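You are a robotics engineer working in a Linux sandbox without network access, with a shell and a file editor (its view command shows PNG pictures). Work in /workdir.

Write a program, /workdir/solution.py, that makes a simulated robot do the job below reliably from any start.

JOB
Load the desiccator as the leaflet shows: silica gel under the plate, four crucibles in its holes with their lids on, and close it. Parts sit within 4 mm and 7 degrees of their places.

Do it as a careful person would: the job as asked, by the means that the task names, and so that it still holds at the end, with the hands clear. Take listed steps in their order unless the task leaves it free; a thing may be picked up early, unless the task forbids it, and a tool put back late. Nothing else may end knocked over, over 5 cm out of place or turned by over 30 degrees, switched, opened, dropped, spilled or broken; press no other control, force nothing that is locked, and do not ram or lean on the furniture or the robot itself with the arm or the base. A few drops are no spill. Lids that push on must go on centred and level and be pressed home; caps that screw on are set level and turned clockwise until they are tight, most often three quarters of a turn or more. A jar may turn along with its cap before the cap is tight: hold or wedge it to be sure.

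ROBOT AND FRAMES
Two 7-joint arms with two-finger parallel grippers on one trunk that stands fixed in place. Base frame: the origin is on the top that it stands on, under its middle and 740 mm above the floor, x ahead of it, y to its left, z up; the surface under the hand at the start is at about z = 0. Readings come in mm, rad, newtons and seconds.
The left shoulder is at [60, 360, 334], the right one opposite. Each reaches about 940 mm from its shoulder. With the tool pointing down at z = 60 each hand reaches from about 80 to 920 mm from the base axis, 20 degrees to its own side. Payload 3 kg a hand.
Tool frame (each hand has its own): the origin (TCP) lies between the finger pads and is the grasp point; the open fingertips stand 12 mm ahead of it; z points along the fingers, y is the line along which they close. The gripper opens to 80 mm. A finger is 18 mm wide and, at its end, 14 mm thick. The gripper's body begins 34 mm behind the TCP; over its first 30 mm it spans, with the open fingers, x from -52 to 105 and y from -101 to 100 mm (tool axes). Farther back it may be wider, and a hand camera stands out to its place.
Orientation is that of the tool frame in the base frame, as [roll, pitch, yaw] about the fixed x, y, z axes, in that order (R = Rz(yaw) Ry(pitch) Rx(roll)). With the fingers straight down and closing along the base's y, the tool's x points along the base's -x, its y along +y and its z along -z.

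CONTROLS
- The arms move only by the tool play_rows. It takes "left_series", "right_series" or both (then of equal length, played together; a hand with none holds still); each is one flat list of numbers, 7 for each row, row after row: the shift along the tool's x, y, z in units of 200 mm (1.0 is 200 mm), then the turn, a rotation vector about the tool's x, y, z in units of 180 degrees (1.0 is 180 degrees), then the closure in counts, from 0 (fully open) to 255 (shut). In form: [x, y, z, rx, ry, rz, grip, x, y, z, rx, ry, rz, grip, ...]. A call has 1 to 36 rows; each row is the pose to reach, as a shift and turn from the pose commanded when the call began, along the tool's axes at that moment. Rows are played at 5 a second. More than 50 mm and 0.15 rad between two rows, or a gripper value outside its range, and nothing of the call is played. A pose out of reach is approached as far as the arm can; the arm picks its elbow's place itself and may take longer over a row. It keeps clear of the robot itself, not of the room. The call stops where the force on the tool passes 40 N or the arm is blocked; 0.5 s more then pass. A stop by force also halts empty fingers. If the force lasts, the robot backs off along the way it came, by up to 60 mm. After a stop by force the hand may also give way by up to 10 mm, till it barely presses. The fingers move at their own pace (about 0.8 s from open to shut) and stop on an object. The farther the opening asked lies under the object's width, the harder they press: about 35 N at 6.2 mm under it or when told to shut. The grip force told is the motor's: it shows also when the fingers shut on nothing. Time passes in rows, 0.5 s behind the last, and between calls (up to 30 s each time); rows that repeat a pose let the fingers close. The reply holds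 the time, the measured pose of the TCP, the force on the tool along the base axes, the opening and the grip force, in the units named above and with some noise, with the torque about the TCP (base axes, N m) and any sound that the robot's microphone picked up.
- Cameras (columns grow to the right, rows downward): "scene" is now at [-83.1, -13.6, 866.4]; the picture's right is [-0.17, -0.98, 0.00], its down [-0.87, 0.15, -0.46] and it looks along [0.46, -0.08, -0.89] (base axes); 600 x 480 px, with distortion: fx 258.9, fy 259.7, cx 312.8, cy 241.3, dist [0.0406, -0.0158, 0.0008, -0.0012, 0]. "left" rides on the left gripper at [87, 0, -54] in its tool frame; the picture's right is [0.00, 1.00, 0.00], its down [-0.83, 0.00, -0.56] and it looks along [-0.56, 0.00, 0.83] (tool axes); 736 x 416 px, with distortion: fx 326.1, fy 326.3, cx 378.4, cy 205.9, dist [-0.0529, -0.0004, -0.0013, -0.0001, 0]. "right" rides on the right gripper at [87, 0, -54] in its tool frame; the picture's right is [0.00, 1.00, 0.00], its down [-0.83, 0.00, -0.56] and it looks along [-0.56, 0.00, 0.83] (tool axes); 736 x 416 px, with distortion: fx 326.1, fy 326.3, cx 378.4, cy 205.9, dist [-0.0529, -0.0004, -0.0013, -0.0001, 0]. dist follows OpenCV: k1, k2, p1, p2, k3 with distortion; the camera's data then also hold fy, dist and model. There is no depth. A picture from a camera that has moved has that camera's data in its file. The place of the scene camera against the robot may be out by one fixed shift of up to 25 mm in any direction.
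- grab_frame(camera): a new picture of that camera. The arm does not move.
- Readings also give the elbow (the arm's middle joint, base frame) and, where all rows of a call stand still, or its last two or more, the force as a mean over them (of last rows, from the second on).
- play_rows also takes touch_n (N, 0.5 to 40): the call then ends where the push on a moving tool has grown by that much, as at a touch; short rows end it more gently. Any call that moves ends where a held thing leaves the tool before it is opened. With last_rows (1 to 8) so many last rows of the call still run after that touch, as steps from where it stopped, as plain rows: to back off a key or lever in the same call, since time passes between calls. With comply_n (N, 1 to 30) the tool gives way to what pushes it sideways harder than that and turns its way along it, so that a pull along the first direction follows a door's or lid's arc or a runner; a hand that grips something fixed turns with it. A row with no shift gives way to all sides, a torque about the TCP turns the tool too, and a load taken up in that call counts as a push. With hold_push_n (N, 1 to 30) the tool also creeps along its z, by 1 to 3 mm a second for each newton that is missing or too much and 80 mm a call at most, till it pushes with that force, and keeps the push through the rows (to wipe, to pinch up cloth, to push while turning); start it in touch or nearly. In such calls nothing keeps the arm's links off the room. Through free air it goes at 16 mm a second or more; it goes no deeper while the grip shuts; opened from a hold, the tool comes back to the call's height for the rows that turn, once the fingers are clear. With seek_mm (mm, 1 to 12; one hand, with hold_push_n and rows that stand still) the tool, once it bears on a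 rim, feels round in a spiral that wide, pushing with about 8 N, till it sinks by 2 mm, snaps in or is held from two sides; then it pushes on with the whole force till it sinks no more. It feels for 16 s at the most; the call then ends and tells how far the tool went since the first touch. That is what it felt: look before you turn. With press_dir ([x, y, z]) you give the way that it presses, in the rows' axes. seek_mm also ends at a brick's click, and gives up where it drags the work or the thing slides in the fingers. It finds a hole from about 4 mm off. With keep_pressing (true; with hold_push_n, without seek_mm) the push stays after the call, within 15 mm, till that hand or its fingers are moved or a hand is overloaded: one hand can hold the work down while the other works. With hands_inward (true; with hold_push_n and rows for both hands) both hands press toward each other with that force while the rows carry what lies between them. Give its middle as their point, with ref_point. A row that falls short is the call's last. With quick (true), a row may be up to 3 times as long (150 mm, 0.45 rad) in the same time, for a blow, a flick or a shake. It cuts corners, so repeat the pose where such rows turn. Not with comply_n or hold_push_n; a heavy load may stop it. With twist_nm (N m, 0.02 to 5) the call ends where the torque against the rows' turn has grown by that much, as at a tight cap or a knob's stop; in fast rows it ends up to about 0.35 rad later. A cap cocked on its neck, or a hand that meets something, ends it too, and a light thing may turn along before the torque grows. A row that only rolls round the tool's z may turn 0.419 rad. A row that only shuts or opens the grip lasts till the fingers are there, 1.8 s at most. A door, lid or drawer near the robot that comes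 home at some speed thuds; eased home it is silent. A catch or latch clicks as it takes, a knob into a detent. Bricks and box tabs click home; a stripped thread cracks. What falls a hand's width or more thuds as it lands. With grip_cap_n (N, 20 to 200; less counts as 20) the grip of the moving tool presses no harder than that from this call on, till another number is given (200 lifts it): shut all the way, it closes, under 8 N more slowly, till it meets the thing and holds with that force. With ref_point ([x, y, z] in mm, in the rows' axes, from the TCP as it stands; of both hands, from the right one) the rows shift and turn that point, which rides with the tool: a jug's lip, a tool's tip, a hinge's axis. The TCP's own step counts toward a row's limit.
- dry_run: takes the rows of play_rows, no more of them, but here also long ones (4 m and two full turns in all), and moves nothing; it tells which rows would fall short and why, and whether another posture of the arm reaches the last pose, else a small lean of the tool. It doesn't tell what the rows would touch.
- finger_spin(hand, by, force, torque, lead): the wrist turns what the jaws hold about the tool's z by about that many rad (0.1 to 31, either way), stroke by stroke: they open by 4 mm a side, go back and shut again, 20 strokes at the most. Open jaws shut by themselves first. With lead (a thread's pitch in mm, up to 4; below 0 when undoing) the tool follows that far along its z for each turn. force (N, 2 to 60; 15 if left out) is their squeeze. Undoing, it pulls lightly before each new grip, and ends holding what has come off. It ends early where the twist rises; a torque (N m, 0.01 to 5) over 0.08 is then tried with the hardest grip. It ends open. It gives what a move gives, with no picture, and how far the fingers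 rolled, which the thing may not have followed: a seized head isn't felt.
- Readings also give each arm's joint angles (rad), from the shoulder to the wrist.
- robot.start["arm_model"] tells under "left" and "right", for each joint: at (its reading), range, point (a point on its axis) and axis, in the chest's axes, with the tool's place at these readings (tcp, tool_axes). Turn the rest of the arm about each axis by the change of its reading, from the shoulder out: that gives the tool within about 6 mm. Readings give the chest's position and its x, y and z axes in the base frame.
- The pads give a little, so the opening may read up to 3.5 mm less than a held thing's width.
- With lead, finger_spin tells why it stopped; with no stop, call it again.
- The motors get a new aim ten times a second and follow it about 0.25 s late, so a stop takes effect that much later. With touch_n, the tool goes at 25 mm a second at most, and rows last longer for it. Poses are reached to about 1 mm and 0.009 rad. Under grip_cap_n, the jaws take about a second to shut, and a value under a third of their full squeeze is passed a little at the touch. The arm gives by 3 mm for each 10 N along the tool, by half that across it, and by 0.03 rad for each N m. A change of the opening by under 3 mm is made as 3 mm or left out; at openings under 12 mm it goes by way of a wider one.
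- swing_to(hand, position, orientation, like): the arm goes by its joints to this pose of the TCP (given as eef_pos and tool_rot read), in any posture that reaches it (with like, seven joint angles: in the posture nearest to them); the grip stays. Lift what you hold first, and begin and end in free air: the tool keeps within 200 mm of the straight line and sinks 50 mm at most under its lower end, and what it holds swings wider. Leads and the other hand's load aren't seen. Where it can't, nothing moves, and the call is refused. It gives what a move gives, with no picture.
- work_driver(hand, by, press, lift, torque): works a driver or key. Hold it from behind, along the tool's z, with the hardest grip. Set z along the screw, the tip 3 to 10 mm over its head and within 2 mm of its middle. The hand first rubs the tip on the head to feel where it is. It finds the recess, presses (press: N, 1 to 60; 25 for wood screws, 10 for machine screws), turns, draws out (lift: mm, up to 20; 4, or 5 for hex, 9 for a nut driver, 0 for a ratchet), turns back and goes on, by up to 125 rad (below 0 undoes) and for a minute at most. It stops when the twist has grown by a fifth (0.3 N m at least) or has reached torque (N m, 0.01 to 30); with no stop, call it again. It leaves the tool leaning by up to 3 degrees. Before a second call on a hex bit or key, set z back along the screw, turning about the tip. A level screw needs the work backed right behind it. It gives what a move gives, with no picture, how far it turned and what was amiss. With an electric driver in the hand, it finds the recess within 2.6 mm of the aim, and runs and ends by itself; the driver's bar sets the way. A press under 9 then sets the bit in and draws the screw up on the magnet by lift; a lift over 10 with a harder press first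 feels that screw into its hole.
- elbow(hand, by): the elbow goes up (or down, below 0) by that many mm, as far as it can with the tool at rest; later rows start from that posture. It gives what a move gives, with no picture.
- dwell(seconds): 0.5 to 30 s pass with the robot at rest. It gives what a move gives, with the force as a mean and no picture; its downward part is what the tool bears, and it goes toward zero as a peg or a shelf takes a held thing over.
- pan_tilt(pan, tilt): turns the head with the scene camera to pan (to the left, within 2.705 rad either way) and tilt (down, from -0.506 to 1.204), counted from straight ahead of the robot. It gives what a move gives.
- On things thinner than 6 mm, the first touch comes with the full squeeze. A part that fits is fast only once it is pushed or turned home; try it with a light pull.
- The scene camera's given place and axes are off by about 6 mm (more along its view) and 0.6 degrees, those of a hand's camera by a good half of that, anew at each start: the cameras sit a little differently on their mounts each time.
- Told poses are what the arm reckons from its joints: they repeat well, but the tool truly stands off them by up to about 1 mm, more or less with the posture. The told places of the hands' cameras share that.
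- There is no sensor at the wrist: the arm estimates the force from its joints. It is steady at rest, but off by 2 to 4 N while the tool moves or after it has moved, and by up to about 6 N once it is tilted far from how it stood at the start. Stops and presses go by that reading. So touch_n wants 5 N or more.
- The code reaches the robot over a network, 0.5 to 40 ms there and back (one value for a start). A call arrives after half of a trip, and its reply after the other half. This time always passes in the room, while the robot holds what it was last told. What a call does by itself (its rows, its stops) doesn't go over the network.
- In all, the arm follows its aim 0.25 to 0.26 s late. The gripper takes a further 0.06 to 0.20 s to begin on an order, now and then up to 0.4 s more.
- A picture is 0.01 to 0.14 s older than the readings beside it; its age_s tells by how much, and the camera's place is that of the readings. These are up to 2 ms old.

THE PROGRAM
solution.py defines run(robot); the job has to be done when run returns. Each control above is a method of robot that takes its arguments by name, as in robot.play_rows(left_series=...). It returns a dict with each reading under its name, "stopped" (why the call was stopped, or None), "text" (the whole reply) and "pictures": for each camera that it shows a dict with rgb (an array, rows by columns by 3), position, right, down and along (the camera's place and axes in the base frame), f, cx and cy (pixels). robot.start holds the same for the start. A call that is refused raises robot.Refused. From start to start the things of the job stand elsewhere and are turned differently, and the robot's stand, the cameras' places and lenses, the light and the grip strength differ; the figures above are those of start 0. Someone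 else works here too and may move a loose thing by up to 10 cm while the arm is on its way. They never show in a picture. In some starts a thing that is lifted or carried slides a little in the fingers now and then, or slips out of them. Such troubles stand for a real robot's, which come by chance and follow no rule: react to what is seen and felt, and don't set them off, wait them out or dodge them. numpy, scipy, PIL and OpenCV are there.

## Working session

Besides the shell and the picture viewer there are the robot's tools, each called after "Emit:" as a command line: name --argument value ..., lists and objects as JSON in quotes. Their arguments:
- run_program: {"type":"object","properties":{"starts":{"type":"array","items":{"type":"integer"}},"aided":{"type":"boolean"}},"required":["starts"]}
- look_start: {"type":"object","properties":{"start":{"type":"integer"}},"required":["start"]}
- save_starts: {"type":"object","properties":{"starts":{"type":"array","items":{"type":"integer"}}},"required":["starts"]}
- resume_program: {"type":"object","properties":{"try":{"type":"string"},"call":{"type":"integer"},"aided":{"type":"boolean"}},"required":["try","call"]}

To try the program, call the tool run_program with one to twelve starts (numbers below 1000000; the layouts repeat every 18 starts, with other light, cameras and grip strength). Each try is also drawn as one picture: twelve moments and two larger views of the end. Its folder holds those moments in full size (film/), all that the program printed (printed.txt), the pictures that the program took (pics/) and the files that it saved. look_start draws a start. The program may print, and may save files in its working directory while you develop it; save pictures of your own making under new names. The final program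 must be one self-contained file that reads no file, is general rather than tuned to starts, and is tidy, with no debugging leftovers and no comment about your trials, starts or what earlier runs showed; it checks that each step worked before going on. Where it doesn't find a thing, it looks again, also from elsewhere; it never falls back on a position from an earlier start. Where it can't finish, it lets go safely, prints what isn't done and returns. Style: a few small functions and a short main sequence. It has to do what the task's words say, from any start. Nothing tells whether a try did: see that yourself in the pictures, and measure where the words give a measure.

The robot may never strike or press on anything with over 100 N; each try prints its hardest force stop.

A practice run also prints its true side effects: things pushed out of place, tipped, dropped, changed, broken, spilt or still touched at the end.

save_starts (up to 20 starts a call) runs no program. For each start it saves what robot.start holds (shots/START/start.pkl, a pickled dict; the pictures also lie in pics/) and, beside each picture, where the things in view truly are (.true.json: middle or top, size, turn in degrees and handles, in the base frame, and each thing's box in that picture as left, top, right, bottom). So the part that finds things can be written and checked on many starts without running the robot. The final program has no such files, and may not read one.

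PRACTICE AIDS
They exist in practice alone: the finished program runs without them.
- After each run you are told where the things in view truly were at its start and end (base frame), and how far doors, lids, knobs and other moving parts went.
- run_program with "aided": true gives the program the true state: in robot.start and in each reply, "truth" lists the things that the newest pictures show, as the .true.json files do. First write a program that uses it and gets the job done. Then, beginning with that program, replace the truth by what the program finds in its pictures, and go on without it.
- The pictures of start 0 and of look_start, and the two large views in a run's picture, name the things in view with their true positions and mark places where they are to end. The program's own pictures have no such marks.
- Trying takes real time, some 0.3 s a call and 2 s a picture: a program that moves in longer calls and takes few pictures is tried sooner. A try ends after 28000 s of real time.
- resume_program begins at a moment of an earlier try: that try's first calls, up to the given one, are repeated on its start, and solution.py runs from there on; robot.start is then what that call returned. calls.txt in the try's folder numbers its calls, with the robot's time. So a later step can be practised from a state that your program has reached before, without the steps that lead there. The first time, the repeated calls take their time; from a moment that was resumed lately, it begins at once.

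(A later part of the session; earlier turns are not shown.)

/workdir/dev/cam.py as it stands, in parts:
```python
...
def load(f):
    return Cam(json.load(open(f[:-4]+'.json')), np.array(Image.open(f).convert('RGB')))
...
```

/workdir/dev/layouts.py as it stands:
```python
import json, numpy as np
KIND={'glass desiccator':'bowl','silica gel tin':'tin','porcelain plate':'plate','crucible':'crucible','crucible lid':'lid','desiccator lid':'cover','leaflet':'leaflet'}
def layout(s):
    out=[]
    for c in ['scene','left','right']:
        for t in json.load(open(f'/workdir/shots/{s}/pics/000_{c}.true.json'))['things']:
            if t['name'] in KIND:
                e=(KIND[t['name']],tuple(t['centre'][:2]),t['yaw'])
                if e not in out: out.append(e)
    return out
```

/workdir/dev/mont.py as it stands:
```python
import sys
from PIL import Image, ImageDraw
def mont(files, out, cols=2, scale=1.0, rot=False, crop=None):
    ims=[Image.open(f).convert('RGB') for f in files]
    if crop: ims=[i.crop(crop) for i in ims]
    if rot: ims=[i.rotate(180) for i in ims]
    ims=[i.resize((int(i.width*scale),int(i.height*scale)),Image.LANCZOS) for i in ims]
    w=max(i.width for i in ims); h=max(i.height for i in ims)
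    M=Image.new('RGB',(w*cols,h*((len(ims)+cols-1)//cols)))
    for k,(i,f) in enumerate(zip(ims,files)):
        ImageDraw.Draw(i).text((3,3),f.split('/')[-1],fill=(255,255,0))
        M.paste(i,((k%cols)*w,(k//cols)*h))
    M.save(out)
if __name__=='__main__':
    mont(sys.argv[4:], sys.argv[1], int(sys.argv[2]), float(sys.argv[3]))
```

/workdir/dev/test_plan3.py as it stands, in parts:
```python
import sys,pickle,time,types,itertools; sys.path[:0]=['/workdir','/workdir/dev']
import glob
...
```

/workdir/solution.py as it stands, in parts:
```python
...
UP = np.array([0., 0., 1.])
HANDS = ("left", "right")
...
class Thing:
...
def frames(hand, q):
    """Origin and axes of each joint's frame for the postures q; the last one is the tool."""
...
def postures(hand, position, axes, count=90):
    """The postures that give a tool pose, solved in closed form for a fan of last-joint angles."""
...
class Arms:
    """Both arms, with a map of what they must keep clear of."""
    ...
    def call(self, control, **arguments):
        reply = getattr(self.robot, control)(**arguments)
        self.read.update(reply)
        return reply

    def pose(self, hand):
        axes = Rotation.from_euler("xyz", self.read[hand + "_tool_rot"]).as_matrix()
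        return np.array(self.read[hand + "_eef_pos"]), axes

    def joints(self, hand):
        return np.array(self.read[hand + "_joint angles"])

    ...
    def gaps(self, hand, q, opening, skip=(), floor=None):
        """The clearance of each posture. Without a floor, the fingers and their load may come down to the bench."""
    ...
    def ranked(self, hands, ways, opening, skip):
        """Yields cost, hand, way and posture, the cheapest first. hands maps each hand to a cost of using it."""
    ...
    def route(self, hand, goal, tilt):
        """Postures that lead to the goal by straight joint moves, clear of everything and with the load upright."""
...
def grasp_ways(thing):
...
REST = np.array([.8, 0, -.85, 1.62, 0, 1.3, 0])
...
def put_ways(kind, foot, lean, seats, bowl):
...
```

Emit:
run_program --starts '[0,2,4,5,6,7]' --aided true

```text
start 0: the program ran to its end; ended at 422 s after 379 calls; force stops 0; side effects: none; picture: runs/012_start0/film.png
truly, at the start (base frame, mm): glass desiccator middle [354.0, -130.0, 46.0], turned 90.0 degrees; silica gel tin middle [500.0, -183.0, 12.0], turned -169.0 degrees; porcelain plate middle [409.0, 69.0, 24.0], turned 16.0 degrees; crucible middle [465.0, 332.0, 19.0], turned -85.0 degrees; crucible lid middle [98.0, -243.0, 12.0], turned -106.0 degrees; crucible middle [182.0, -22.0, 19.0], turned 146.0 degrees; crucible lid middle [181.0, -153.0, 12.0], turned 132.0 degrees; crucible middle [696.0, 93.0, 19.0], turned -38.0 degrees; crucible lid middle [417.0, -547.0, 12.0], turned 61.0 degrees; crucible middle [390.0, 217.0, 19.0], turned 111.0 degrees; desiccator lid middle [401.0, -343.0, 38.0], turned 82.0 degrees; leaflet middle [694.0, -199.0, 133.0], turned -93.0 degrees
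truly, at the end (base frame, mm): glass desiccator middle [344.0, -130.0, 46.0], turned 101.0 degrees; porcelain plate middle [344.0, -131.0, 66.0], turned 55.0 degrees; crucible middle [335.0, -85.0, 50.0], turned 33.0 degrees; crucible lid middle [389.0, -122.0, 75.0], turned -64.0 degrees; crucible middle [298.0, -139.0, 50.0], turned 48.0 degrees; crucible lid middle [334.0, -85.0, 75.0], turned 81.0 degrees; crucible lid middle [298.0, -141.0, 75.0], turned 117.0 degrees; crucible lid middle [353.0, -178.0, 75.0], turned -61.0 degrees; desiccator lid middle [356.0, -131.0, 130.0], turned 72.0 degrees

start 2: the program ran to its end; ended at 180 s after 171 calls; force stops 0; side effects: none; picture: runs/012_start2/film.png
truly, at the start (base frame, mm): glass desiccator middle [496.0, -159.0, 46.0], turned -68.0 degrees; silica gel tin middle [484.0, 73.0, 12.0], turned -78.0 degrees; porcelain plate middle [258.0, 101.0, 24.0], turned -169.0 degrees; crucible middle [213.0, -77.0, 19.0], turned 138.0 degrees; crucible lid middle [674.0, -97.0, 12.0], turned 159.0 degrees; crucible middle [123.0, 130.0, 19.0], turned 94.0 degrees; crucible lid middle [803.0, 170.0, 12.0], turned -53.0 degrees; crucible middle [125.0, -206.0, 19.0], turned 123.0 degrees; crucible lid middle [777.0, -197.0, 12.0], turned -26.0 degrees; crucible middle [96.0, -107.0, 19.0], turned -120.0 degrees; crucible lid middle [811.0, -44.0, 12.0], turned 173.0 degrees; desiccator lid middle [653.0, 81.0, 38.0], turned 180.0 degrees; leaflet middle [412.0, 353.0, 133.0], turned -3.0 degrees
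truly, at the end (base frame, mm): glass desiccator middle [496.0, -160.0, 46.0], turned -67.0 degrees; silica gel tin middle [495.0, -160.0, 18.0], turned 117.0 degrees; porcelain plate middle [496.0, -160.0, 66.0], turned -170.0 degrees; crucible middle [469.0, -199.0, 51.0], turned 30.0 degrees; crucible lid middle [674.0, -97.0, 12.0], turned 159.0 degrees; crucible middle [535.0, -187.0, 51.0], turned 135.0 degrees; crucible lid middle [803.0, 170.0, 12.0], turned -53.0 degrees; crucible middle [125.0, -206.0, 19.0], turned 123.0 degrees; crucible lid middle [777.0, -197.0, 12.0], turned -26.0 degrees; crucible middle [96.0, -107.0, 19.0], turned -120.0 degrees; crucible lid middle [811.0, -44.0, 12.0], turned 173.0 degrees; desiccator lid middle [653.0, 81.0, 38.0], turned 180.0 degrees

start 4: the program ran to its end; ended at 369 s after 350 calls; force stops 0; side effects: none; picture: runs/012_start4/film.png
truly, at the start (base frame, mm): glass desiccator middle [350.0, -130.0, 46.0], turned 90.0 degrees; silica gel tin middle [510.0, -137.0, 12.0], turned -31.0 degrees; porcelain plate middle [460.0, 85.0, 24.0], turned 110.0 degrees; crucible middle [361.0, 233.0, 19.0], turned -39.0 degrees; crucible lid middle [173.0, -216.0, 12.0], turned -91.0 degrees; crucible middle [185.0, 29.0, 19.0], turned 40.0 degrees; crucible lid middle [232.0, -337.0, 12.0], turned -156.0 degrees; crucible middle [194.0, -81.0, 19.0], turned 78.0 degrees; crucible middle [636.0, 210.0, 19.0], turned -154.0 degrees; crucible lid middle [389.0, -551.0, 12.0], turned 137.0 degrees; desiccator lid middle [421.0, -378.0, 38.0], turned 100.0 degrees; leaflet middle [692.0, -165.0, 133.0], turned -83.0 degrees
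truly, at the end (base frame, mm): glass desiccator middle [350.0, -130.0, 46.0], turned 90.0 degrees; porcelain plate middle [350.0, -130.0, 66.0], turned 110.0 degrees; crucible middle [308.0, -110.0, 51.0], turned -48.0 degrees; crucible lid middle [307.0, -110.0, 75.0], turned -11.0 degrees; crucible middle [330.0, -173.0, 50.0], turned 73.0 degrees; crucible lid middle [330.0, -173.0, 75.0], turned 59.0 degrees; crucible lid middle [370.0, -88.0, 75.0], turned 160.0 degrees; crucible middle [393.0, -150.0, 50.0], turned -167.0 degrees; crucible lid middle [394.0, -149.0, 75.0], turned -113.0 degrees; desiccator lid middle [351.0, -129.0, 130.0], turned -139.0 degrees

start 5: the program ran to its end; ended at 386 s after 378 calls; force stops 0; side effects: none; picture: runs/012_start5/film.png
truly, at the start (base frame, mm): glass desiccator middle [349.0, -54.0, 46.0], turned 83.0 degrees; silica gel tin middle [177.0, 140.0, 12.0], turned 71.0 degrees; porcelain plate middle [407.0, 196.0, 24.0], turned 85.0 degrees; crucible middle [206.0, 232.0, 19.0], turned -29.0 degrees; crucible lid middle [521.0, 47.0, 12.0], turned -5.0 degrees; crucible middle [283.0, 132.0, 19.0], turned -6.0 degrees; crucible lid middle [136.0, 6.0, 12.0], turned -77.0 degrees; crucible middle [628.0, 264.0, 19.0], turned 28.0 degrees; crucible lid middle [419.0, -397.0, 12.0], turned -175.0 degrees; crucible middle [219.0, 306.0, 19.0], turned -19.0 degrees; crucible lid middle [126.0, -190.0, 12.0], turned -108.0 degrees; desiccator lid middle [455.0, -265.0, 38.0], turned 90.0 degrees; leaflet middle [690.0, -95.0, 133.0], turned -91.0 degrees
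truly, at the end (base frame, mm): glass desiccator middle [350.0, -54.0, 46.0], turned 85.0 degrees; porcelain plate middle [351.0, -54.0, 66.0], turned 87.0 degrees; crucible middle [320.0, -19.0, 51.0], turned 163.0 degrees; crucible lid middle [319.0, -17.0, 75.0], turned -39.0 degrees; crucible middle [316.0, -85.0, 50.0], turned -115.0 degrees; crucible lid middle [381.0, -88.0, 75.0], turned -96.0 degrees; crucible lid middle [386.0, -22.0, 75.0], turned 121.0 degrees; crucible middle [386.0, -22.0, 50.0], turned -175.0 degrees; crucible lid middle [314.0, -84.0, 75.0], turned 8.0 degrees; desiccator lid middle [348.0, -55.0, 130.0], turned 90.0 degrees; bottle cap middle [925.0, -492.0, 197.0], turned -102.0 degrees

start 6: the program ran to its end; ended at 328 s after 296 calls; force stops 0; side effects: dry cover1 is still touched; picture: runs/012_start6/film.png
truly, at the start (base frame, mm): glass desiccator middle [350.0, -130.0, 46.0], turned 90.0 degrees; silica gel tin middle [514.0, -108.0, 12.0], turned -30.0 degrees; porcelain plate middle [432.0, 133.0, 24.0], turned 81.0 degrees; crucible middle [215.0, -81.0, 19.0], turned 39.0 degrees; crucible middle [649.0, 167.0, 19.0], turned -171.0 degrees; crucible middle [377.0, 327.0, 19.0], turned 155.0 degrees; crucible lid middle [293.0, -290.0, 12.0], turned 158.0 degrees; crucible middle [209.0, 157.0, 19.0], turned -88.0 degrees; crucible lid middle [217.0, -275.0, 12.0], turned -142.0 degrees; desiccator lid middle [436.0, -451.0, 38.0], turned -178.0 degrees; leaflet middle [683.0, -142.0, 133.0], turned -91.0 degrees
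truly, at the end (base frame, mm): glass desiccator middle [350.0, -130.0, 46.0], turned 90.0 degrees; porcelain plate middle [350.0, -131.0, 66.0], turned 84.0 degrees; crucible middle [386.0, -102.0, 50.0], turned 107.0 degrees; crucible lid middle [205.0, -430.0, 12.0], turned 35.0 degrees; crucible middle [320.0, -95.0, 50.0], turned -163.0 degrees; crucible lid middle [247.0, -525.0, 71.0], turned -37.0 degrees; crucible lid middle [319.0, -95.0, 75.0], turned 143.0 degrees; crucible middle [379.0, -168.0, 51.0], turned -122.0 degrees; crucible lid middle [314.0, -162.0, 74.0], turned 79.0 degrees; desiccator lid middle [436.0, -451.0, 38.0], turned -178.0 degrees

start 7: the program ran to its end; ended at 112 s after 101 calls; force stops 0; side effects: none; picture: runs/012_start7/film.png
truly, at the start (base frame, mm): glass desiccator middle [414.0, -58.0, 46.0], turned 178.0 degrees; silica gel tin middle [525.0, 215.0, 12.0], turned 62.0 degrees; porcelain plate middle [327.0, 187.0, 24.0], turned 89.0 degrees; crucible middle [166.0, 167.0, 19.0], turned 84.0 degrees; crucible lid middle [205.0, 5.0, 12.0], turned -134.0 degrees; crucible middle [331.0, 441.0, 19.0], turned -135.0 degrees; crucible lid middle [488.0, -424.0, 12.0], turned -83.0 degrees; crucible middle [186.0, 234.0, 19.0], turned -136.0 degrees; crucible lid middle [211.0, -213.0, 12.0], turned -157.0 degrees; crucible middle [435.0, 384.0, 19.0], turned -79.0 degrees; crucible lid middle [276.0, -331.0, 12.0], turned -149.0 degrees; desiccator lid middle [426.0, -263.0, 38.0], turned 90.0 degrees; leaflet middle [704.0, -33.0, 133.0], turned -96.0 degrees
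truly, at the end (base frame, mm): glass desiccator middle [414.0, -58.0, 46.0], turned 178.0 degrees; silica gel tin middle [584.0, 268.0, 12.0], turned -158.0 degrees; porcelain plate middle [327.0, 187.0, 24.0], turned 89.0 degrees; crucible middle [166.0, 167.0, 19.0], turned 84.0 degrees; crucible lid middle [205.0, 5.0, 12.0], turned -134.0 degrees; crucible middle [331.0, 441.0, 19.0], turned -135.0 degrees; crucible lid middle [488.0, -424.0, 12.0], turned -83.0 degrees; crucible middle [186.0, 234.0, 19.0], turned -136.0 degrees; crucible lid middle [211.0, -213.0, 12.0], turned -157.0 degrees; crucible middle [435.0, 384.0, 19.0], turned -79.0 degrees; crucible lid middle [276.0, -331.0, 12.0], turned -149.0 degrees; desiccator lid middle [426.0, -263.0, 38.0], turned 90.0 degrees
```

```bash
cd /workdir; for d in runs/012_*; do echo == $d; grep -v -E '^     -> dz -?0\.[0-9] \[-?[01]\.[0-9], -?[01]\.[0-9], -?0\.[0-9]\] [01]$' $d/out.txt | cut -c1-220; done
```

```text
== runs/012_start0
survey bo(354,-130) ti(500,-183) pl(409,69) cr(465,332) li(98,-243) cr(182,-22) li(181,-153) cr(696,93) li(417,-547) cr(390,217) co(401,-343) li(204,-535)
   MOVED tin low [ 4. 85.  0.] 70.7
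 tin [504. -98.] l l-30 w56.8>56.8  t82
 tin [560. 201.] l l0 w56.5>56.5  t110
     -> dz -3.7 [0.0, 0.0, 0.5] 0
 plate [409.  69.] l l0 w17.7>17.7  t130
 crucible [465. 332.] l l0 w38.5>38.5  t150
 crucible [182. -22.] l l0 w38.6>38.6  t177
 crucible [696.  93.] l l0 w38.4>38.4  t208
 crucible [390. 217.] l l0 w38.2>38.2  t235
 lid [ 181. -153.] l l0 w10.9>10.9  t267
 lid [ 417. -547.] r l0 w10.8>10.8  t296
   SLID lid inspect [-1.1  0.   3.4] tilt 1 w 10.8
 lid [ 204. -535.] r l0 w10.7>10.7  t320
   SLID lid inspect [ 0.8 -0.3  0.5] tilt 4 w 10.8
   SLID lid near [-0.8  0.1 -0.5] tilt 4 w 10.8
 lid [  98. -243.] r l-56 w10.8>10.8  t360
 lid [440.  80.] l l0 w10.8>10.8  t389
 cover [ 401. -343.] l l0 w33.5>33.5  t408
     -> dz 0.0 [2.0, -1.0, 0.5] 0
real 391
== runs/012_start2
survey bo(496,-159) ti(484,73) pl(258,101) cr(213,-77) li(674,-97) cr(123,130) li(803,170) cr(125,-206) li(777,-197) cr(96,-107) li(811,-44) co(653,81)
 tin [484.  73.] l l0 w56.5>56.5  t76
     -> dz -3.9 [-1.0, -1.0, 0.5] 0
 plate [258. 101.] r l0 w17.6>17.6  t105
 crucible [213. -77.] l l0 w37.8>37.8  t134
 crucible [123. 130.] r l0 w38.5>38.5  t164
STUCK no arm gets there
real 148
== runs/012_start4
survey bo(350,-130) ti(510,-137) pl(460,85) cr(361,233) li(173,-216) cr(185,29) li(232,-337) cr(194,-81) cr(636,210) li(389,-551) co(421,-378) li(140,-453)
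 tin [ 510. -137.] l l0 w56.4>56.4  t76
     -> dz -4.1 [0.0, 1.0, 0.5] 0
 plate [460.  85.] l l0 w17.7>17.7  t96
 crucible [361. 233.] r l0 w38.4>38.4  t124
     -> dz -0.0 [-0.4, -0.9, 0.5] 2
 crucible [185.  29.] l l0 w38.6>38.6  t152
 crucible [636. 210.] l l0 w38.6>38.6  t178
 crucible [194. -81.] l l0 w38.0>38.0  t207
 lid [ 173. -216.] l l0 w10.8>10.8  t230
 lid [ 232. -337.] l l0 w10.8>10.8  t252
 lid [ 389. -551.] r l0 w10.8>10.8  t278
   SLID lid inspect [-0.4 -2.   0.6] tilt 0 w 10.8
 lid [ 140. -453.] r l-56 w10.6>10.6  t304
   SLID lid over [1.3 1.8 1.1] tilt 0 w 10.8
 lid [360. 120.] l l0 w10.8>10.8  t331
 cover [ 421. -378.] r l0 w33.2>33.2  t356
real 336
== runs/012_start5
survey bo(349,-54) ti(177,140) pl(407,196) cr(206,232) li(521,47) cr(283,132) li(136,6) cr(628,264) li(419,-397) cr(219,306) li(126,-190) co(455,-265)
 tin [177. 140.] r l0 w56.4>56.4  t78
     -> dz -4.0 [-2.0, 0.0, 0.5] 0
 plate [407. 196.] r l0 w17.3>17.3  t100
 crucible [206. 232.] r l0 w37.7>37.7  t119
 crucible [283. 132.] r l0 w38.4>38.4  t146
 crucible [628. 264.] l l0 w38.8>38.8  t179
     -> dz -0.1 [2.2, 0.5, 0.5] 1
 crucible [219. 306.] r l-30 w38.1>38.1  t211
 crucible [400. 159.] r l0 w38.1>38.1  t233
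 lid [521.  47.] l l0 w10.9>10.9  t258
 lid [ 126. -190.] l l0 w10.9>10.9  t278
     -> dz 0.1 [-0.5, -0.2, -0.7] 2
 lid [136.   6.] l l0 w10.9>10.9  t305
 lid [ 419. -397.] r l-30 w10.9>10.9  t330
 lid [440. 160.] r l0 w10.5>10.5  t350
 cover [ 455. -265.] r l0 w33.7>33.7  t372
real 343
== runs/012_start6
survey bo(350,-130) ti(514,-108) pl(432,133) cr(215,-81) li(205,-430) cr(649,167) li(247,-524) cr(377,327) li(293,-290) cr(209,157) li(217,-275) co(436,-451)
 tin [ 514. -108.] l l0 w56.4>56.4  t76
     -> dz -3.9 [0.0, 2.0, 0.5] 0
 plate [432. 133.] l l0 w17.6>17.6  t97
 crucible [649. 167.] l l0 w38.6>38.1  t120
 crucible [377. 327.] l l0 w38.1>38.1  t146
 crucible [209. 157.] r l0 w38.9>38.9  t178
 crucible [215. -81.] r l-30 w38.1>38.1  t202
 crucible [440.  80.] l l0 w38.6>38.6  t228
   MOVED lid low [-39. -42.   0.] 246.1
 lid [ 254. -332.] l l0 w10.8>10.8  t265
 lid [ 217. -275.] l l0 w10.8>10.8  t288
 lid [ 247. -524.] r l0 w10.8>10.8  t321
STUCK no arm gets there
real 299
== runs/012_start7
survey bo(414,-58) ti(525,215) pl(327,187) cr(166,167) li(205,5) cr(331,441) li(488,-424) cr(186,234) li(211,-213) cr(435,384) li(276,-331) co(426,-263)
 tin [525. 215.] l l0 w55.8>38.2 stopped in row 6 (left hand): the held thing left the tool; the commanded pose is now the measured one t81
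   LOST tin inspect 0.4 [415.6 -57.  164.9] [(array([584. , 268. ,   0.5]), 180)]
   TIPPED {'name': 'silica gel tin', 'centre': [584.0, 268.0, 12.0], 'size': [58.0, 58.0, 23.0], 'yaw': -158.0, 'tilt': 180, 'foot_top_z': [0.0, 23.0]}
survey bo(414,-58) ti(584,268) pl(327,187) cr(166,167) li(205,5) cr(331,441) li(488,-424) cr(186,234) li(211,-213) cr(435,384) li(276,-331) co(426,-263)
STUCK tipped
real 79
```

```bash
cd /workdir; cat > dev/track.py <<'EOF'
import pickle,sys
L=pickle.load(open(sys.argv[1]+'/log.pkl','rb')); name=sys.argv[2]; last=None
for i,l in enumerate(L):
    v=[(t['centre'],t['yaw'],t['tilt']) for t in l['truth'] if t['name']==name]
    if v and v!=last:
        h=l['hand'] if l['hand']!='scene' else 'left'
        print(i,l['tag'],l['hand'],'t%.0f'%l['read']['clock'],l['read'][h+'_eef_pos'],l['read'][h+'_grip_width'],v); last=v
EOF
for s in 0 5; do python3 dev/track.py runs/012_start$s 'glass desiccator'; echo; done; python3 dev/track.py runs/012_start7 'silica gel tin'; python3 - <<'EOF'
import pickle
L=pickle.load(open('/workdir/runs/012_start0/log.pkl','rb'))
print([(i,l['tag']) for i,l in enumerate(L) if not any(t['name']=='glass desiccator' for t in l['truth']) and l['tag'].split()[0] in('inspect','near','down','check')])
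EOF
```

```text
0 scene scene t7 [660.9, 389.9, 530.7] 29.8 [([354.0, -130.0, 46.0], 90.0, 0)]
117 down cover left t414 [353.4, -130.4, 161.2] 33.9 [([344.0, -130.0, 46.0], 101.0, 0)]

0 scene scene t7 [660.8, 390.0, 531.0] 30.3 [([349.0, -54.0, 46.0], 83.0, 0)]
52 check crucible left t190 [348.4, -53.1, 189.7] 46.6 [([350.0, -54.0, 46.0], 85.0, 0)]

0 scene scene t7 [660.9, 389.7, 531.2] 30.4 [([525.0, 215.0, 12.0], 62.0, 0)]
16 shut tin left t79 [525.7, 214.8, 29.9] 55.8 [([525.0, 214.0, 12.0], 63.0, 0)]
17 inspect tin left t83 [415.6, -57.0, 164.9] 0.4 [([584.0, 268.0, 12.0], -158.0, 180)]
[]
```

```bash
cd /workdir; python3 - <<'EOF'
import pickle
for s,idx in ((0,range(113,120)),(5,range(48,54))):
    L=pickle.load(open(f'/workdir/runs/012_start{s}/log.pkl','rb'))
    for i in idx:
        if i>=len(L): break
        l=L[i]; h=l['hand'] if l['hand']!='scene' else 'left'; r=l['read']
        print(i,l['tag'],h,r['clock'],r[h+'_eef_pos'],r[h+'_tool_rot'],r[h+'_force'],r[h+'_joint angles'],r['stopped'],[(t['centre'],t['tilt']) for t in l['truth'] if t['name'] in('desiccator lid','glass desiccator')])
        if 'sound' in r['text'] or 'hear' in r['text']: print(r['text'])
EOF
ls runs/012_start0/pics/*.png | tail -6; python3 dev/mont.py /tmp/a.png 2 1 $(ls runs/012_start0/pics/*.png | tail -5 | head -4)
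```

```text
113 open cover left 404.4 [401.3, -342.5, 69.3] [3.134, 0.004, -0.262] [-0.4, 0.0, 0.5] [1.119, 1.112, -0.003, 0.993, 0.012, 1.035, -2.292] None [([354.0, -130.0, 46.0], 0), ([401.0, -343.0, 38.0], 0)]
114 shut cover left 406.2 [400.8, -342.5, 69.1] [3.134, 0.005, -0.262] [-1.1, 2.2, 3.1] [1.119, 1.112, -0.003, 0.991, 0.012, 1.037, -2.292] None [([354.0, -130.0, 46.0], 0), ([401.0, -343.0, 38.0], 0)]
115 inspect cover left 410.7 [353.7, -129.0, 204.4] [3.14, 0.002, -0.258] [0.0, 0.8, -4.0] [0.976, 0.229, 0.054, 2.126, -0.014, 0.789, -2.36] None [([354.0, -130.0, 46.0], 0), ([354.0, -129.0, 173.0], 0)]
116 near cover left 411.8 [353.7, -130.2, 174.7] [3.14, 0.002, -0.265] [-0.2, 1.1, -4.3] [0.97, 0.281, 0.061, 2.136, -0.021, 0.724, -2.363] None [([354.0, -130.0, 46.0], 0), ([354.0, -130.0, 143.0], 0)]
117 down cover left 414.0 [353.4, -130.4, 161.2] [3.141, -0.005, -0.266] [0.4, 0.7, -4.8] [0.97, 0.307, 0.061, 2.142, -0.035, 0.689, -2.351] stopped in row 7 (left hand): the force on the tool changed by as much as was asked; the commanded pose now lies on the row's line, as far along as the tool got [([344.0, -130.0, 46.0], 0), ([355.0, -131.0, 133.0], 1)]
118 check cover left 416.8 [353.7, -129.7, 224.4] [-3.135, 0.002, -0.258] [-0.8, 0.6, 0.6] [0.953, 0.201, 0.08, 2.103, -0.026, 0.845, -2.351] None [([344.0, -130.0, 46.0], 0), ([356.0, -131.0, 130.0], 0)]
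119 scene left 421.6 [660.8, 390.5, 531.5] [-3.137, 0.22, -3.089] [0.1, -0.8, -0.3] [0.55, 0.003, -0.604, 1.614, 0.007, 1.304, -0.003] None [([344.0, -130.0, 46.0], 0), ([356.0, -131.0, 130.0], 0)]
48 shut crucible left 177.5 [627.8, 263.6, 35.8] [3.138, -0.003, -0.262] [1.1, 1.4, 0.6] [0.225, 0.59, -0.052, 2.096, 0.073, 0.454, -3.288] None [([349.0, -54.0, 46.0], 0), ([455.0, -265.0, 38.0], 0)]
49 inspect crucible left 183.2 [348.5, -54.0, 170.5] [3.14, 0.0, -0.857] [2.3, 0.6, 0.1] [0.661, 0.133, 0.297, 2.377, -0.061, 0.637, -2.991] None [([349.0, -54.0, 46.0], 0), ([455.0, -265.0, 38.0], 0)]
50 near crucible left 185.0 [380.2, -89.9, 82.6] [3.14, -0.002, -0.857] [1.6, 1.4, -0.5] [0.75, 0.44, 0.19, 2.206, -0.162, 0.506, -2.934] None [([349.0, -54.0, 46.0], 0), ([455.0, -265.0, 38.0], 0)]
51 down crucible left 187.1 [381.5, -89.4, 68.0] [3.14, 0.0, -0.857] [2.6, 1.9, 3.1] [0.75, 0.476, 0.185, 2.197, -0.178, 0.48, -2.923] stopped in row 7 (left hand): the force on the tool changed by as much as was asked; the commanded pose now lies on the row's line, as far along as the tool got [([349.0, -54.0, 46.0], 0), ([455.0, -265.0, 38.0], 0)]
52 check crucible left 190.2 [348.4, -53.1, 189.7] [3.14, -0.004, -0.856] [2.6, -0.8, -2.0] [0.672, 0.087, 0.288, 2.374, -0.037, 0.681, -3.011] None [([350.0, -54.0, 46.0], 0), ([455.0, -265.0, 38.0], 0)]
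53 high crucible right 204.9 [277.7, 322.3, 139.7] [-3.138, -0.524, -2.882] [1.0, -0.9, -1.0] [1.03, 1.016, 0.223, 0.998, 0.22, 1.473, 0.862] None [([350.0, -54.0, 46.0], 0), ([455.0, -265.0, 38.0], 0)]
runs/012_start0/pics/405_left.png
runs/012_start0/pics/409_left.png
runs/012_start0/pics/411_left.png
runs/012_start0/pics/413_left.png
runs/012_start0/pics/417_left.png
runs/012_start0/pics/420_scene.png
```

View /tmp/a.png

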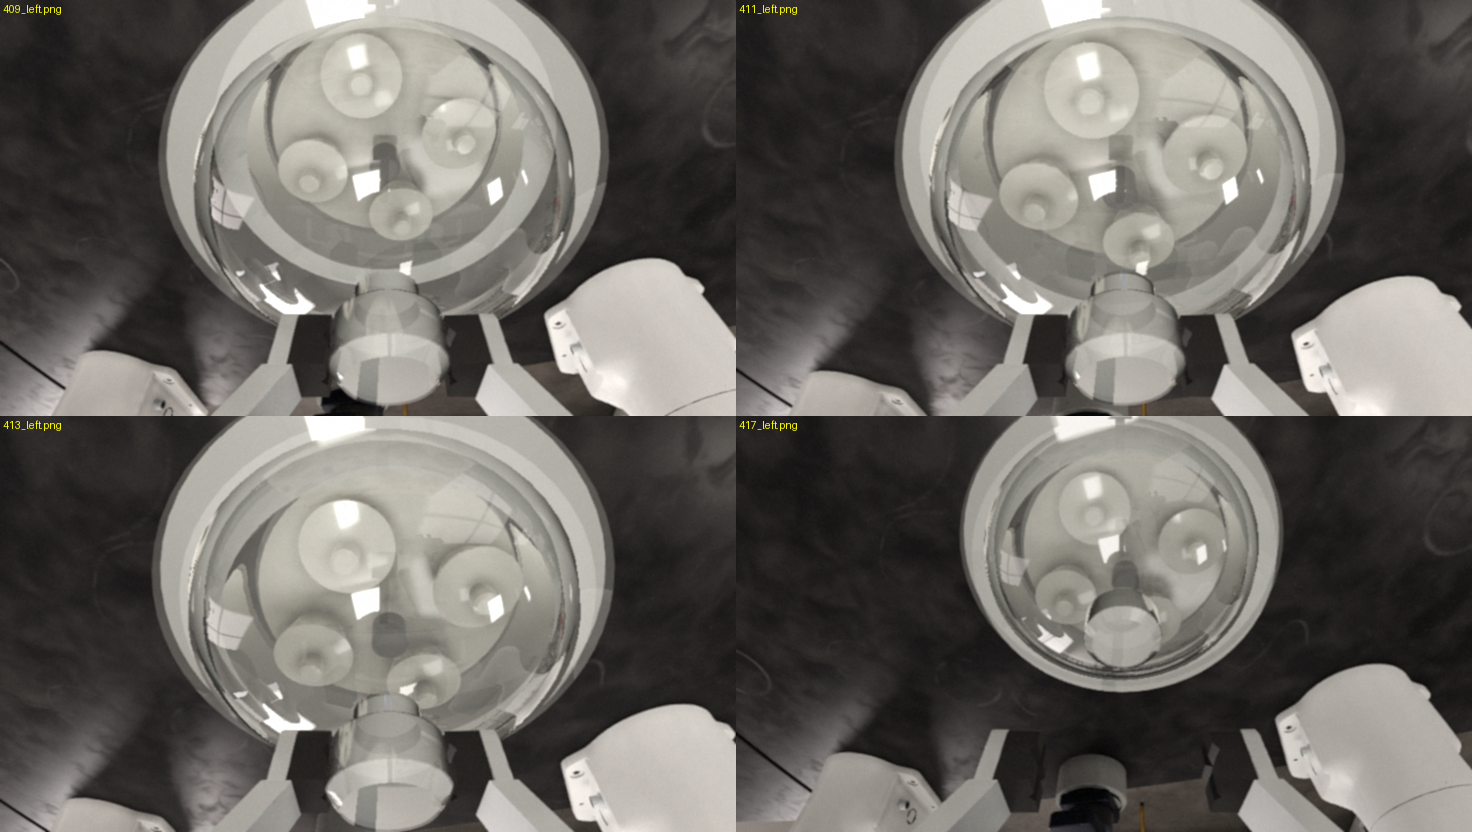

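```bash
cd /workdir; tail -22 runs/012_start2/calls.txt | tr '\n' ';'; echo; tail -12 runs/012_start6/calls.txt | tr '\n' ';'; cat > /tmp/dbg.py <<'EOF'
import sys,pickle,types; sys.path[:0]=['/workdir','/workdir/dev']
import os; os.chdir('/tmp')
from solution import *
from layouts import layout
np.set_printoptions(precision=2,suppress=True,linewidth=170)
def mk(s):
    L=pickle.load(open(f'/workdir/runs/012_start{s}/log.pkl','rb'))
    A=Arms(types.SimpleNamespace(start=L[-1]['read'])); A.rest=dict.fromkeys(HANDS,REST)
    for k,p,y in layout(s):
        if k=='leaflet':
            a=np.radians(y+90); A.leaflet=np.r_[np.array(p)-96.5*np.array([np.cos(a),np.sin(a)]),a]
        elif k in('bowl','cover'): A.things.append(Thing(k,np.array([*p,0.])))
    return A,L
A,L=mk(2); A.active='right'
print(L[-1]['tag'],A.joints('right'),A.joints('left'))
for pt in ((125,-206),(96,-107)):
    t=Thing('crucible',np.array([*pt,0.]))
    for _,(c,h,w,q) in zip(range(5),A.ranked({'left':0,'right':0},grasp_ways(t),60,[t])): print(pt,round(c,1),h,w.note,q, A.route(h,q,.2) is not None)
A,L=mk(6); A.active=hand='right'; A.level=np.array([0,0,-1.]); A.load=np.array([[0,0,14,22.]]); A.read['right_grip_width']=11
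A.read['right_joint angles']=min(postures(hand,A.pose(hand)[0]+60*UP,A.pose(hand)[1]),key=lambda q:np.linalg.norm(q-A.joints(hand)))
print(L[-1]['tag'],A.joints('right'),A.pose('right')[0], A.gaps(hand,A.joints(hand)[None],11))
bowl=A.things[0]; a=np.radians(84+45+180); seat=bowl.foot+[47*np.cos(a),47*np.sin(a),62]
for c,h,w,q in A.ranked({'right':0},put_ways('lid',23.5*UP,0,[(seat,a,0),(seat,a+np.pi,0)],bowl),21,[bowl]): print(c,q,A.route(h,q,.2),A.route(h,q,.6))
EOF
python3 /tmp/dbg.py
```

```text
138 156.7 s play_rows;139 156.8 s grab_frame;140 158.1 s play_rows;141 158.1 s grab_frame;142 160.1 s play_rows;143 160.1 s grab_frame;144 161.8 s play_rows;145 161.9 s grab_frame;146 163.6 s play_rows;147 166.0 s swing_to;148 168.0 s swing_to;149 168.0 s dry_run;150 168.0 s grab_frame;151 169.8 s play_rows;152 169.8 s grab_frame;153 171.9 s play_rows;154 171.9 s grab_frame;155 173.1 s play_rows;156 175.0 s play_rows;157 175.0 s grab_frame;158 177.4 s swing_to;159 179.5 s swing_to;
280 311.9 s swing_to;281 314.5 s swing_to;282 314.5 s dry_run;283 315.8 s play_rows;284 315.8 s grab_frame;285 316.7 s play_rows;286 316.7 s grab_frame;287 318.5 s play_rows;288 318.5 s grab_frame;289 320.2 s play_rows;290 320.2 s grab_frame;291 321.3 s play_rows;check crucible [ 0.29  0.02  0.14  2.45 -0.    0.67 -2.1 ] [ 0.61  0.   -0.66  1.62  0.    1.3  -0.  ]
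(125, -206) 0.9 left 0 [ 1.44  0.31  0.01  2.15 -0.01  0.68 -0.11] True
(125, -206) 0.9 left 0 [ 1.43  0.31  0.03  2.15 -0.01  0.68 -0.37] True
(125, -206) 1.0 left 0 [ 1.42  0.31  0.04  2.15 -0.02  0.68 -0.62] True
(125, -206) 0.9 left 0 [ 1.4   0.31  0.05  2.15 -0.03  0.68 -0.88] True
(125, -206) 2.9 left 0 [ 1.45  0.44  0.01  2.15 -0.01  0.56 -0.11] True
(96, -107) 1.8 left 0 [ 0.06  0.47  1.38  2.46 -0.73  0.73 -1.65] True
(96, -107) 1.8 left 0 [ 0.06  0.48  1.38  2.46 -0.74  0.73 -1.91] True
(96, -107) 1.8 left 0 [ 0.06  0.48  1.38  2.46 -0.75  0.74 -2.17] True
(96, -107) 1.8 left 0 [ 0.06  0.49  1.39  2.46 -0.75  0.74 -2.43] True
(96, -107) 1.9 left 0 [ 0.06  0.5   1.39  2.45 -0.76  0.75 -2.68] True
shut lid [-0.14  0.22 -0.73  2.68 -2.67 -0.33  0.79] [ 247.  -523.8   23.9] [74.21]
1.471648897316022 [ 1.95 -0.83 -1.43  2.72 -1.1   0.96 -0.82] None None
1.333292414371437 [ 0.67 -0.19 -0.    2.82 -0.    0.51  1.56] None [array([ 0.5 , -0.63, -1.29,  2.83, -0.94,  0.77, -1.89]), array([ 0.67, -0.19, -0.  ,  2.82, -0.  ,  0.51,  1.56])]
```

```bash
cd /workdir; cat > dev/probe_ref.py <<'EOF'


def run(robot):
    np.set_printoptions(precision=2, suppress=True, linewidth=170)
    A = Arms(robot); print(A.joints('left'), A.joints('right'), robot.start.get('chest position'), robot.start.get('head pan, tilt'))
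    goal = np.array([1.44, 0.31, 0.01, 2.15, -0.01, 0.68, -0.11]); start = A.joints('left')
    for f in (1, .75, .5, .5):
        q = start + f * (goal - start); position, axes = frames('left', q)[-1]
        try:
            A.call("swing_to", hand='left', position=position.tolist(), like=q.tolist(), orientation=Rotation.from_matrix(axes).as_euler("xyz").tolist())
            print(f, position, 'ok', A.joints('left'), q)
        except robot.Refused as e: print(f, position, e)
    for f in (.75, 1):
        q = start + f * (goal - start); position, axes = frames('left', q)[-1]
        try:
            A.call("swing_to", hand='left', position=position.tolist(), like=q.tolist(), orientation=Rotation.from_matrix(axes).as_euler("xyz").tolist())
            print(f, position, 'ok', A.joints('left'), q)
        except robot.Refused as e: print(f, position, e)
    robot.grab_frame(camera='scene')
EOF
cat src/00*.py src/10*.py src/20*.py src/30*.py dev/probe_ref.py > solution.py
```

```text
(no output)
```

Emit:
resume_program --try "runs/012_start2" --call 159 --aided true

```text
start 2: the program ran to its end; ended at 185 s after 7 calls; force stops 0; side effects: none; picture: runs/013_start2/film.png
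truly, at the start (base frame, mm): glass desiccator middle [496.0, -159.0, 46.0], turned -68.0 degrees; silica gel tin middle [484.0, 73.0, 12.0], turned -78.0 degrees; porcelain plate middle [258.0, 101.0, 24.0], turned -169.0 degrees; crucible middle [213.0, -77.0, 19.0], turned 138.0 degrees; crucible lid middle [674.0, -97.0, 12.0], turned 159.0 degrees; crucible middle [123.0, 130.0, 19.0], turned 94.0 degrees; crucible lid middle [803.0, 170.0, 12.0], turned -53.0 degrees; crucible middle [125.0, -206.0, 19.0], turned 123.0 degrees; crucible lid middle [777.0, -197.0, 12.0], turned -26.0 degrees; crucible middle [96.0, -107.0, 19.0], turned -120.0 degrees; crucible lid middle [811.0, -44.0, 12.0], turned 173.0 degrees; desiccator lid middle [653.0, 81.0, 38.0], turned 180.0 degrees; leaflet middle [412.0, 353.0, 133.0], turned -3.0 degrees
truly, at the end (base frame, mm): glass desiccator middle [496.0, -160.0, 46.0], turned -67.0 degrees; crucible lid middle [674.0, -97.0, 12.0], turned 159.0 degrees; crucible lid middle [803.0, 170.0, 12.0], turned -53.0 degrees; crucible middle [125.0, -206.0, 19.0], turned 123.0 degrees; crucible lid middle [777.0, -197.0, 12.0], turned -26.0 degrees; crucible middle [96.0, -107.0, 19.0], turned -120.0 degrees; crucible lid middle [811.0, -44.0, 12.0], turned 173.0 degrees; desiccator lid middle [653.0, 81.0, 38.0], turned 180.0 degrees
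[ 0.61  0.   -0.66  1.62  0.    1.3  -0.  ] [ 0.05 -0.   -0.1   1.62  0.    1.29  0.  ] [0.0, 0.1, 334.0] [-0.093, 1.066]
1 [ 128.95 -205.11  156.69] it found no way there; nothing moved
0.75 [ 348.45 -170.19  245.55] ok [ 1.18  0.23 -0.1   2.01 -0.03  0.84 -0.07] [ 1.23  0.23 -0.16  2.02 -0.01  0.83 -0.08]
0.5 [533.5  -41.26 342.54] ok [ 0.95  0.15 -0.25  1.89 -0.01  0.99 -0.05] [ 1.02  0.15 -0.33  1.89 -0.    0.99 -0.06]
0.5 [533.5  -41.26 342.54] ok [ 0.95  0.15 -0.25  1.88 -0.02  0.99 -0.05] [ 1.02  0.15 -0.33  1.89 -0.    0.99 -0.06]
0.75 [ 348.45 -170.19  245.55] ok [ 1.19  0.23 -0.12  2.02 -0.02  0.84 -0.07] [ 1.23  0.23 -0.16  2.02 -0.01  0.83 -0.08]
1 [ 128.95 -205.11  156.69] it found no way there; nothing moved
```

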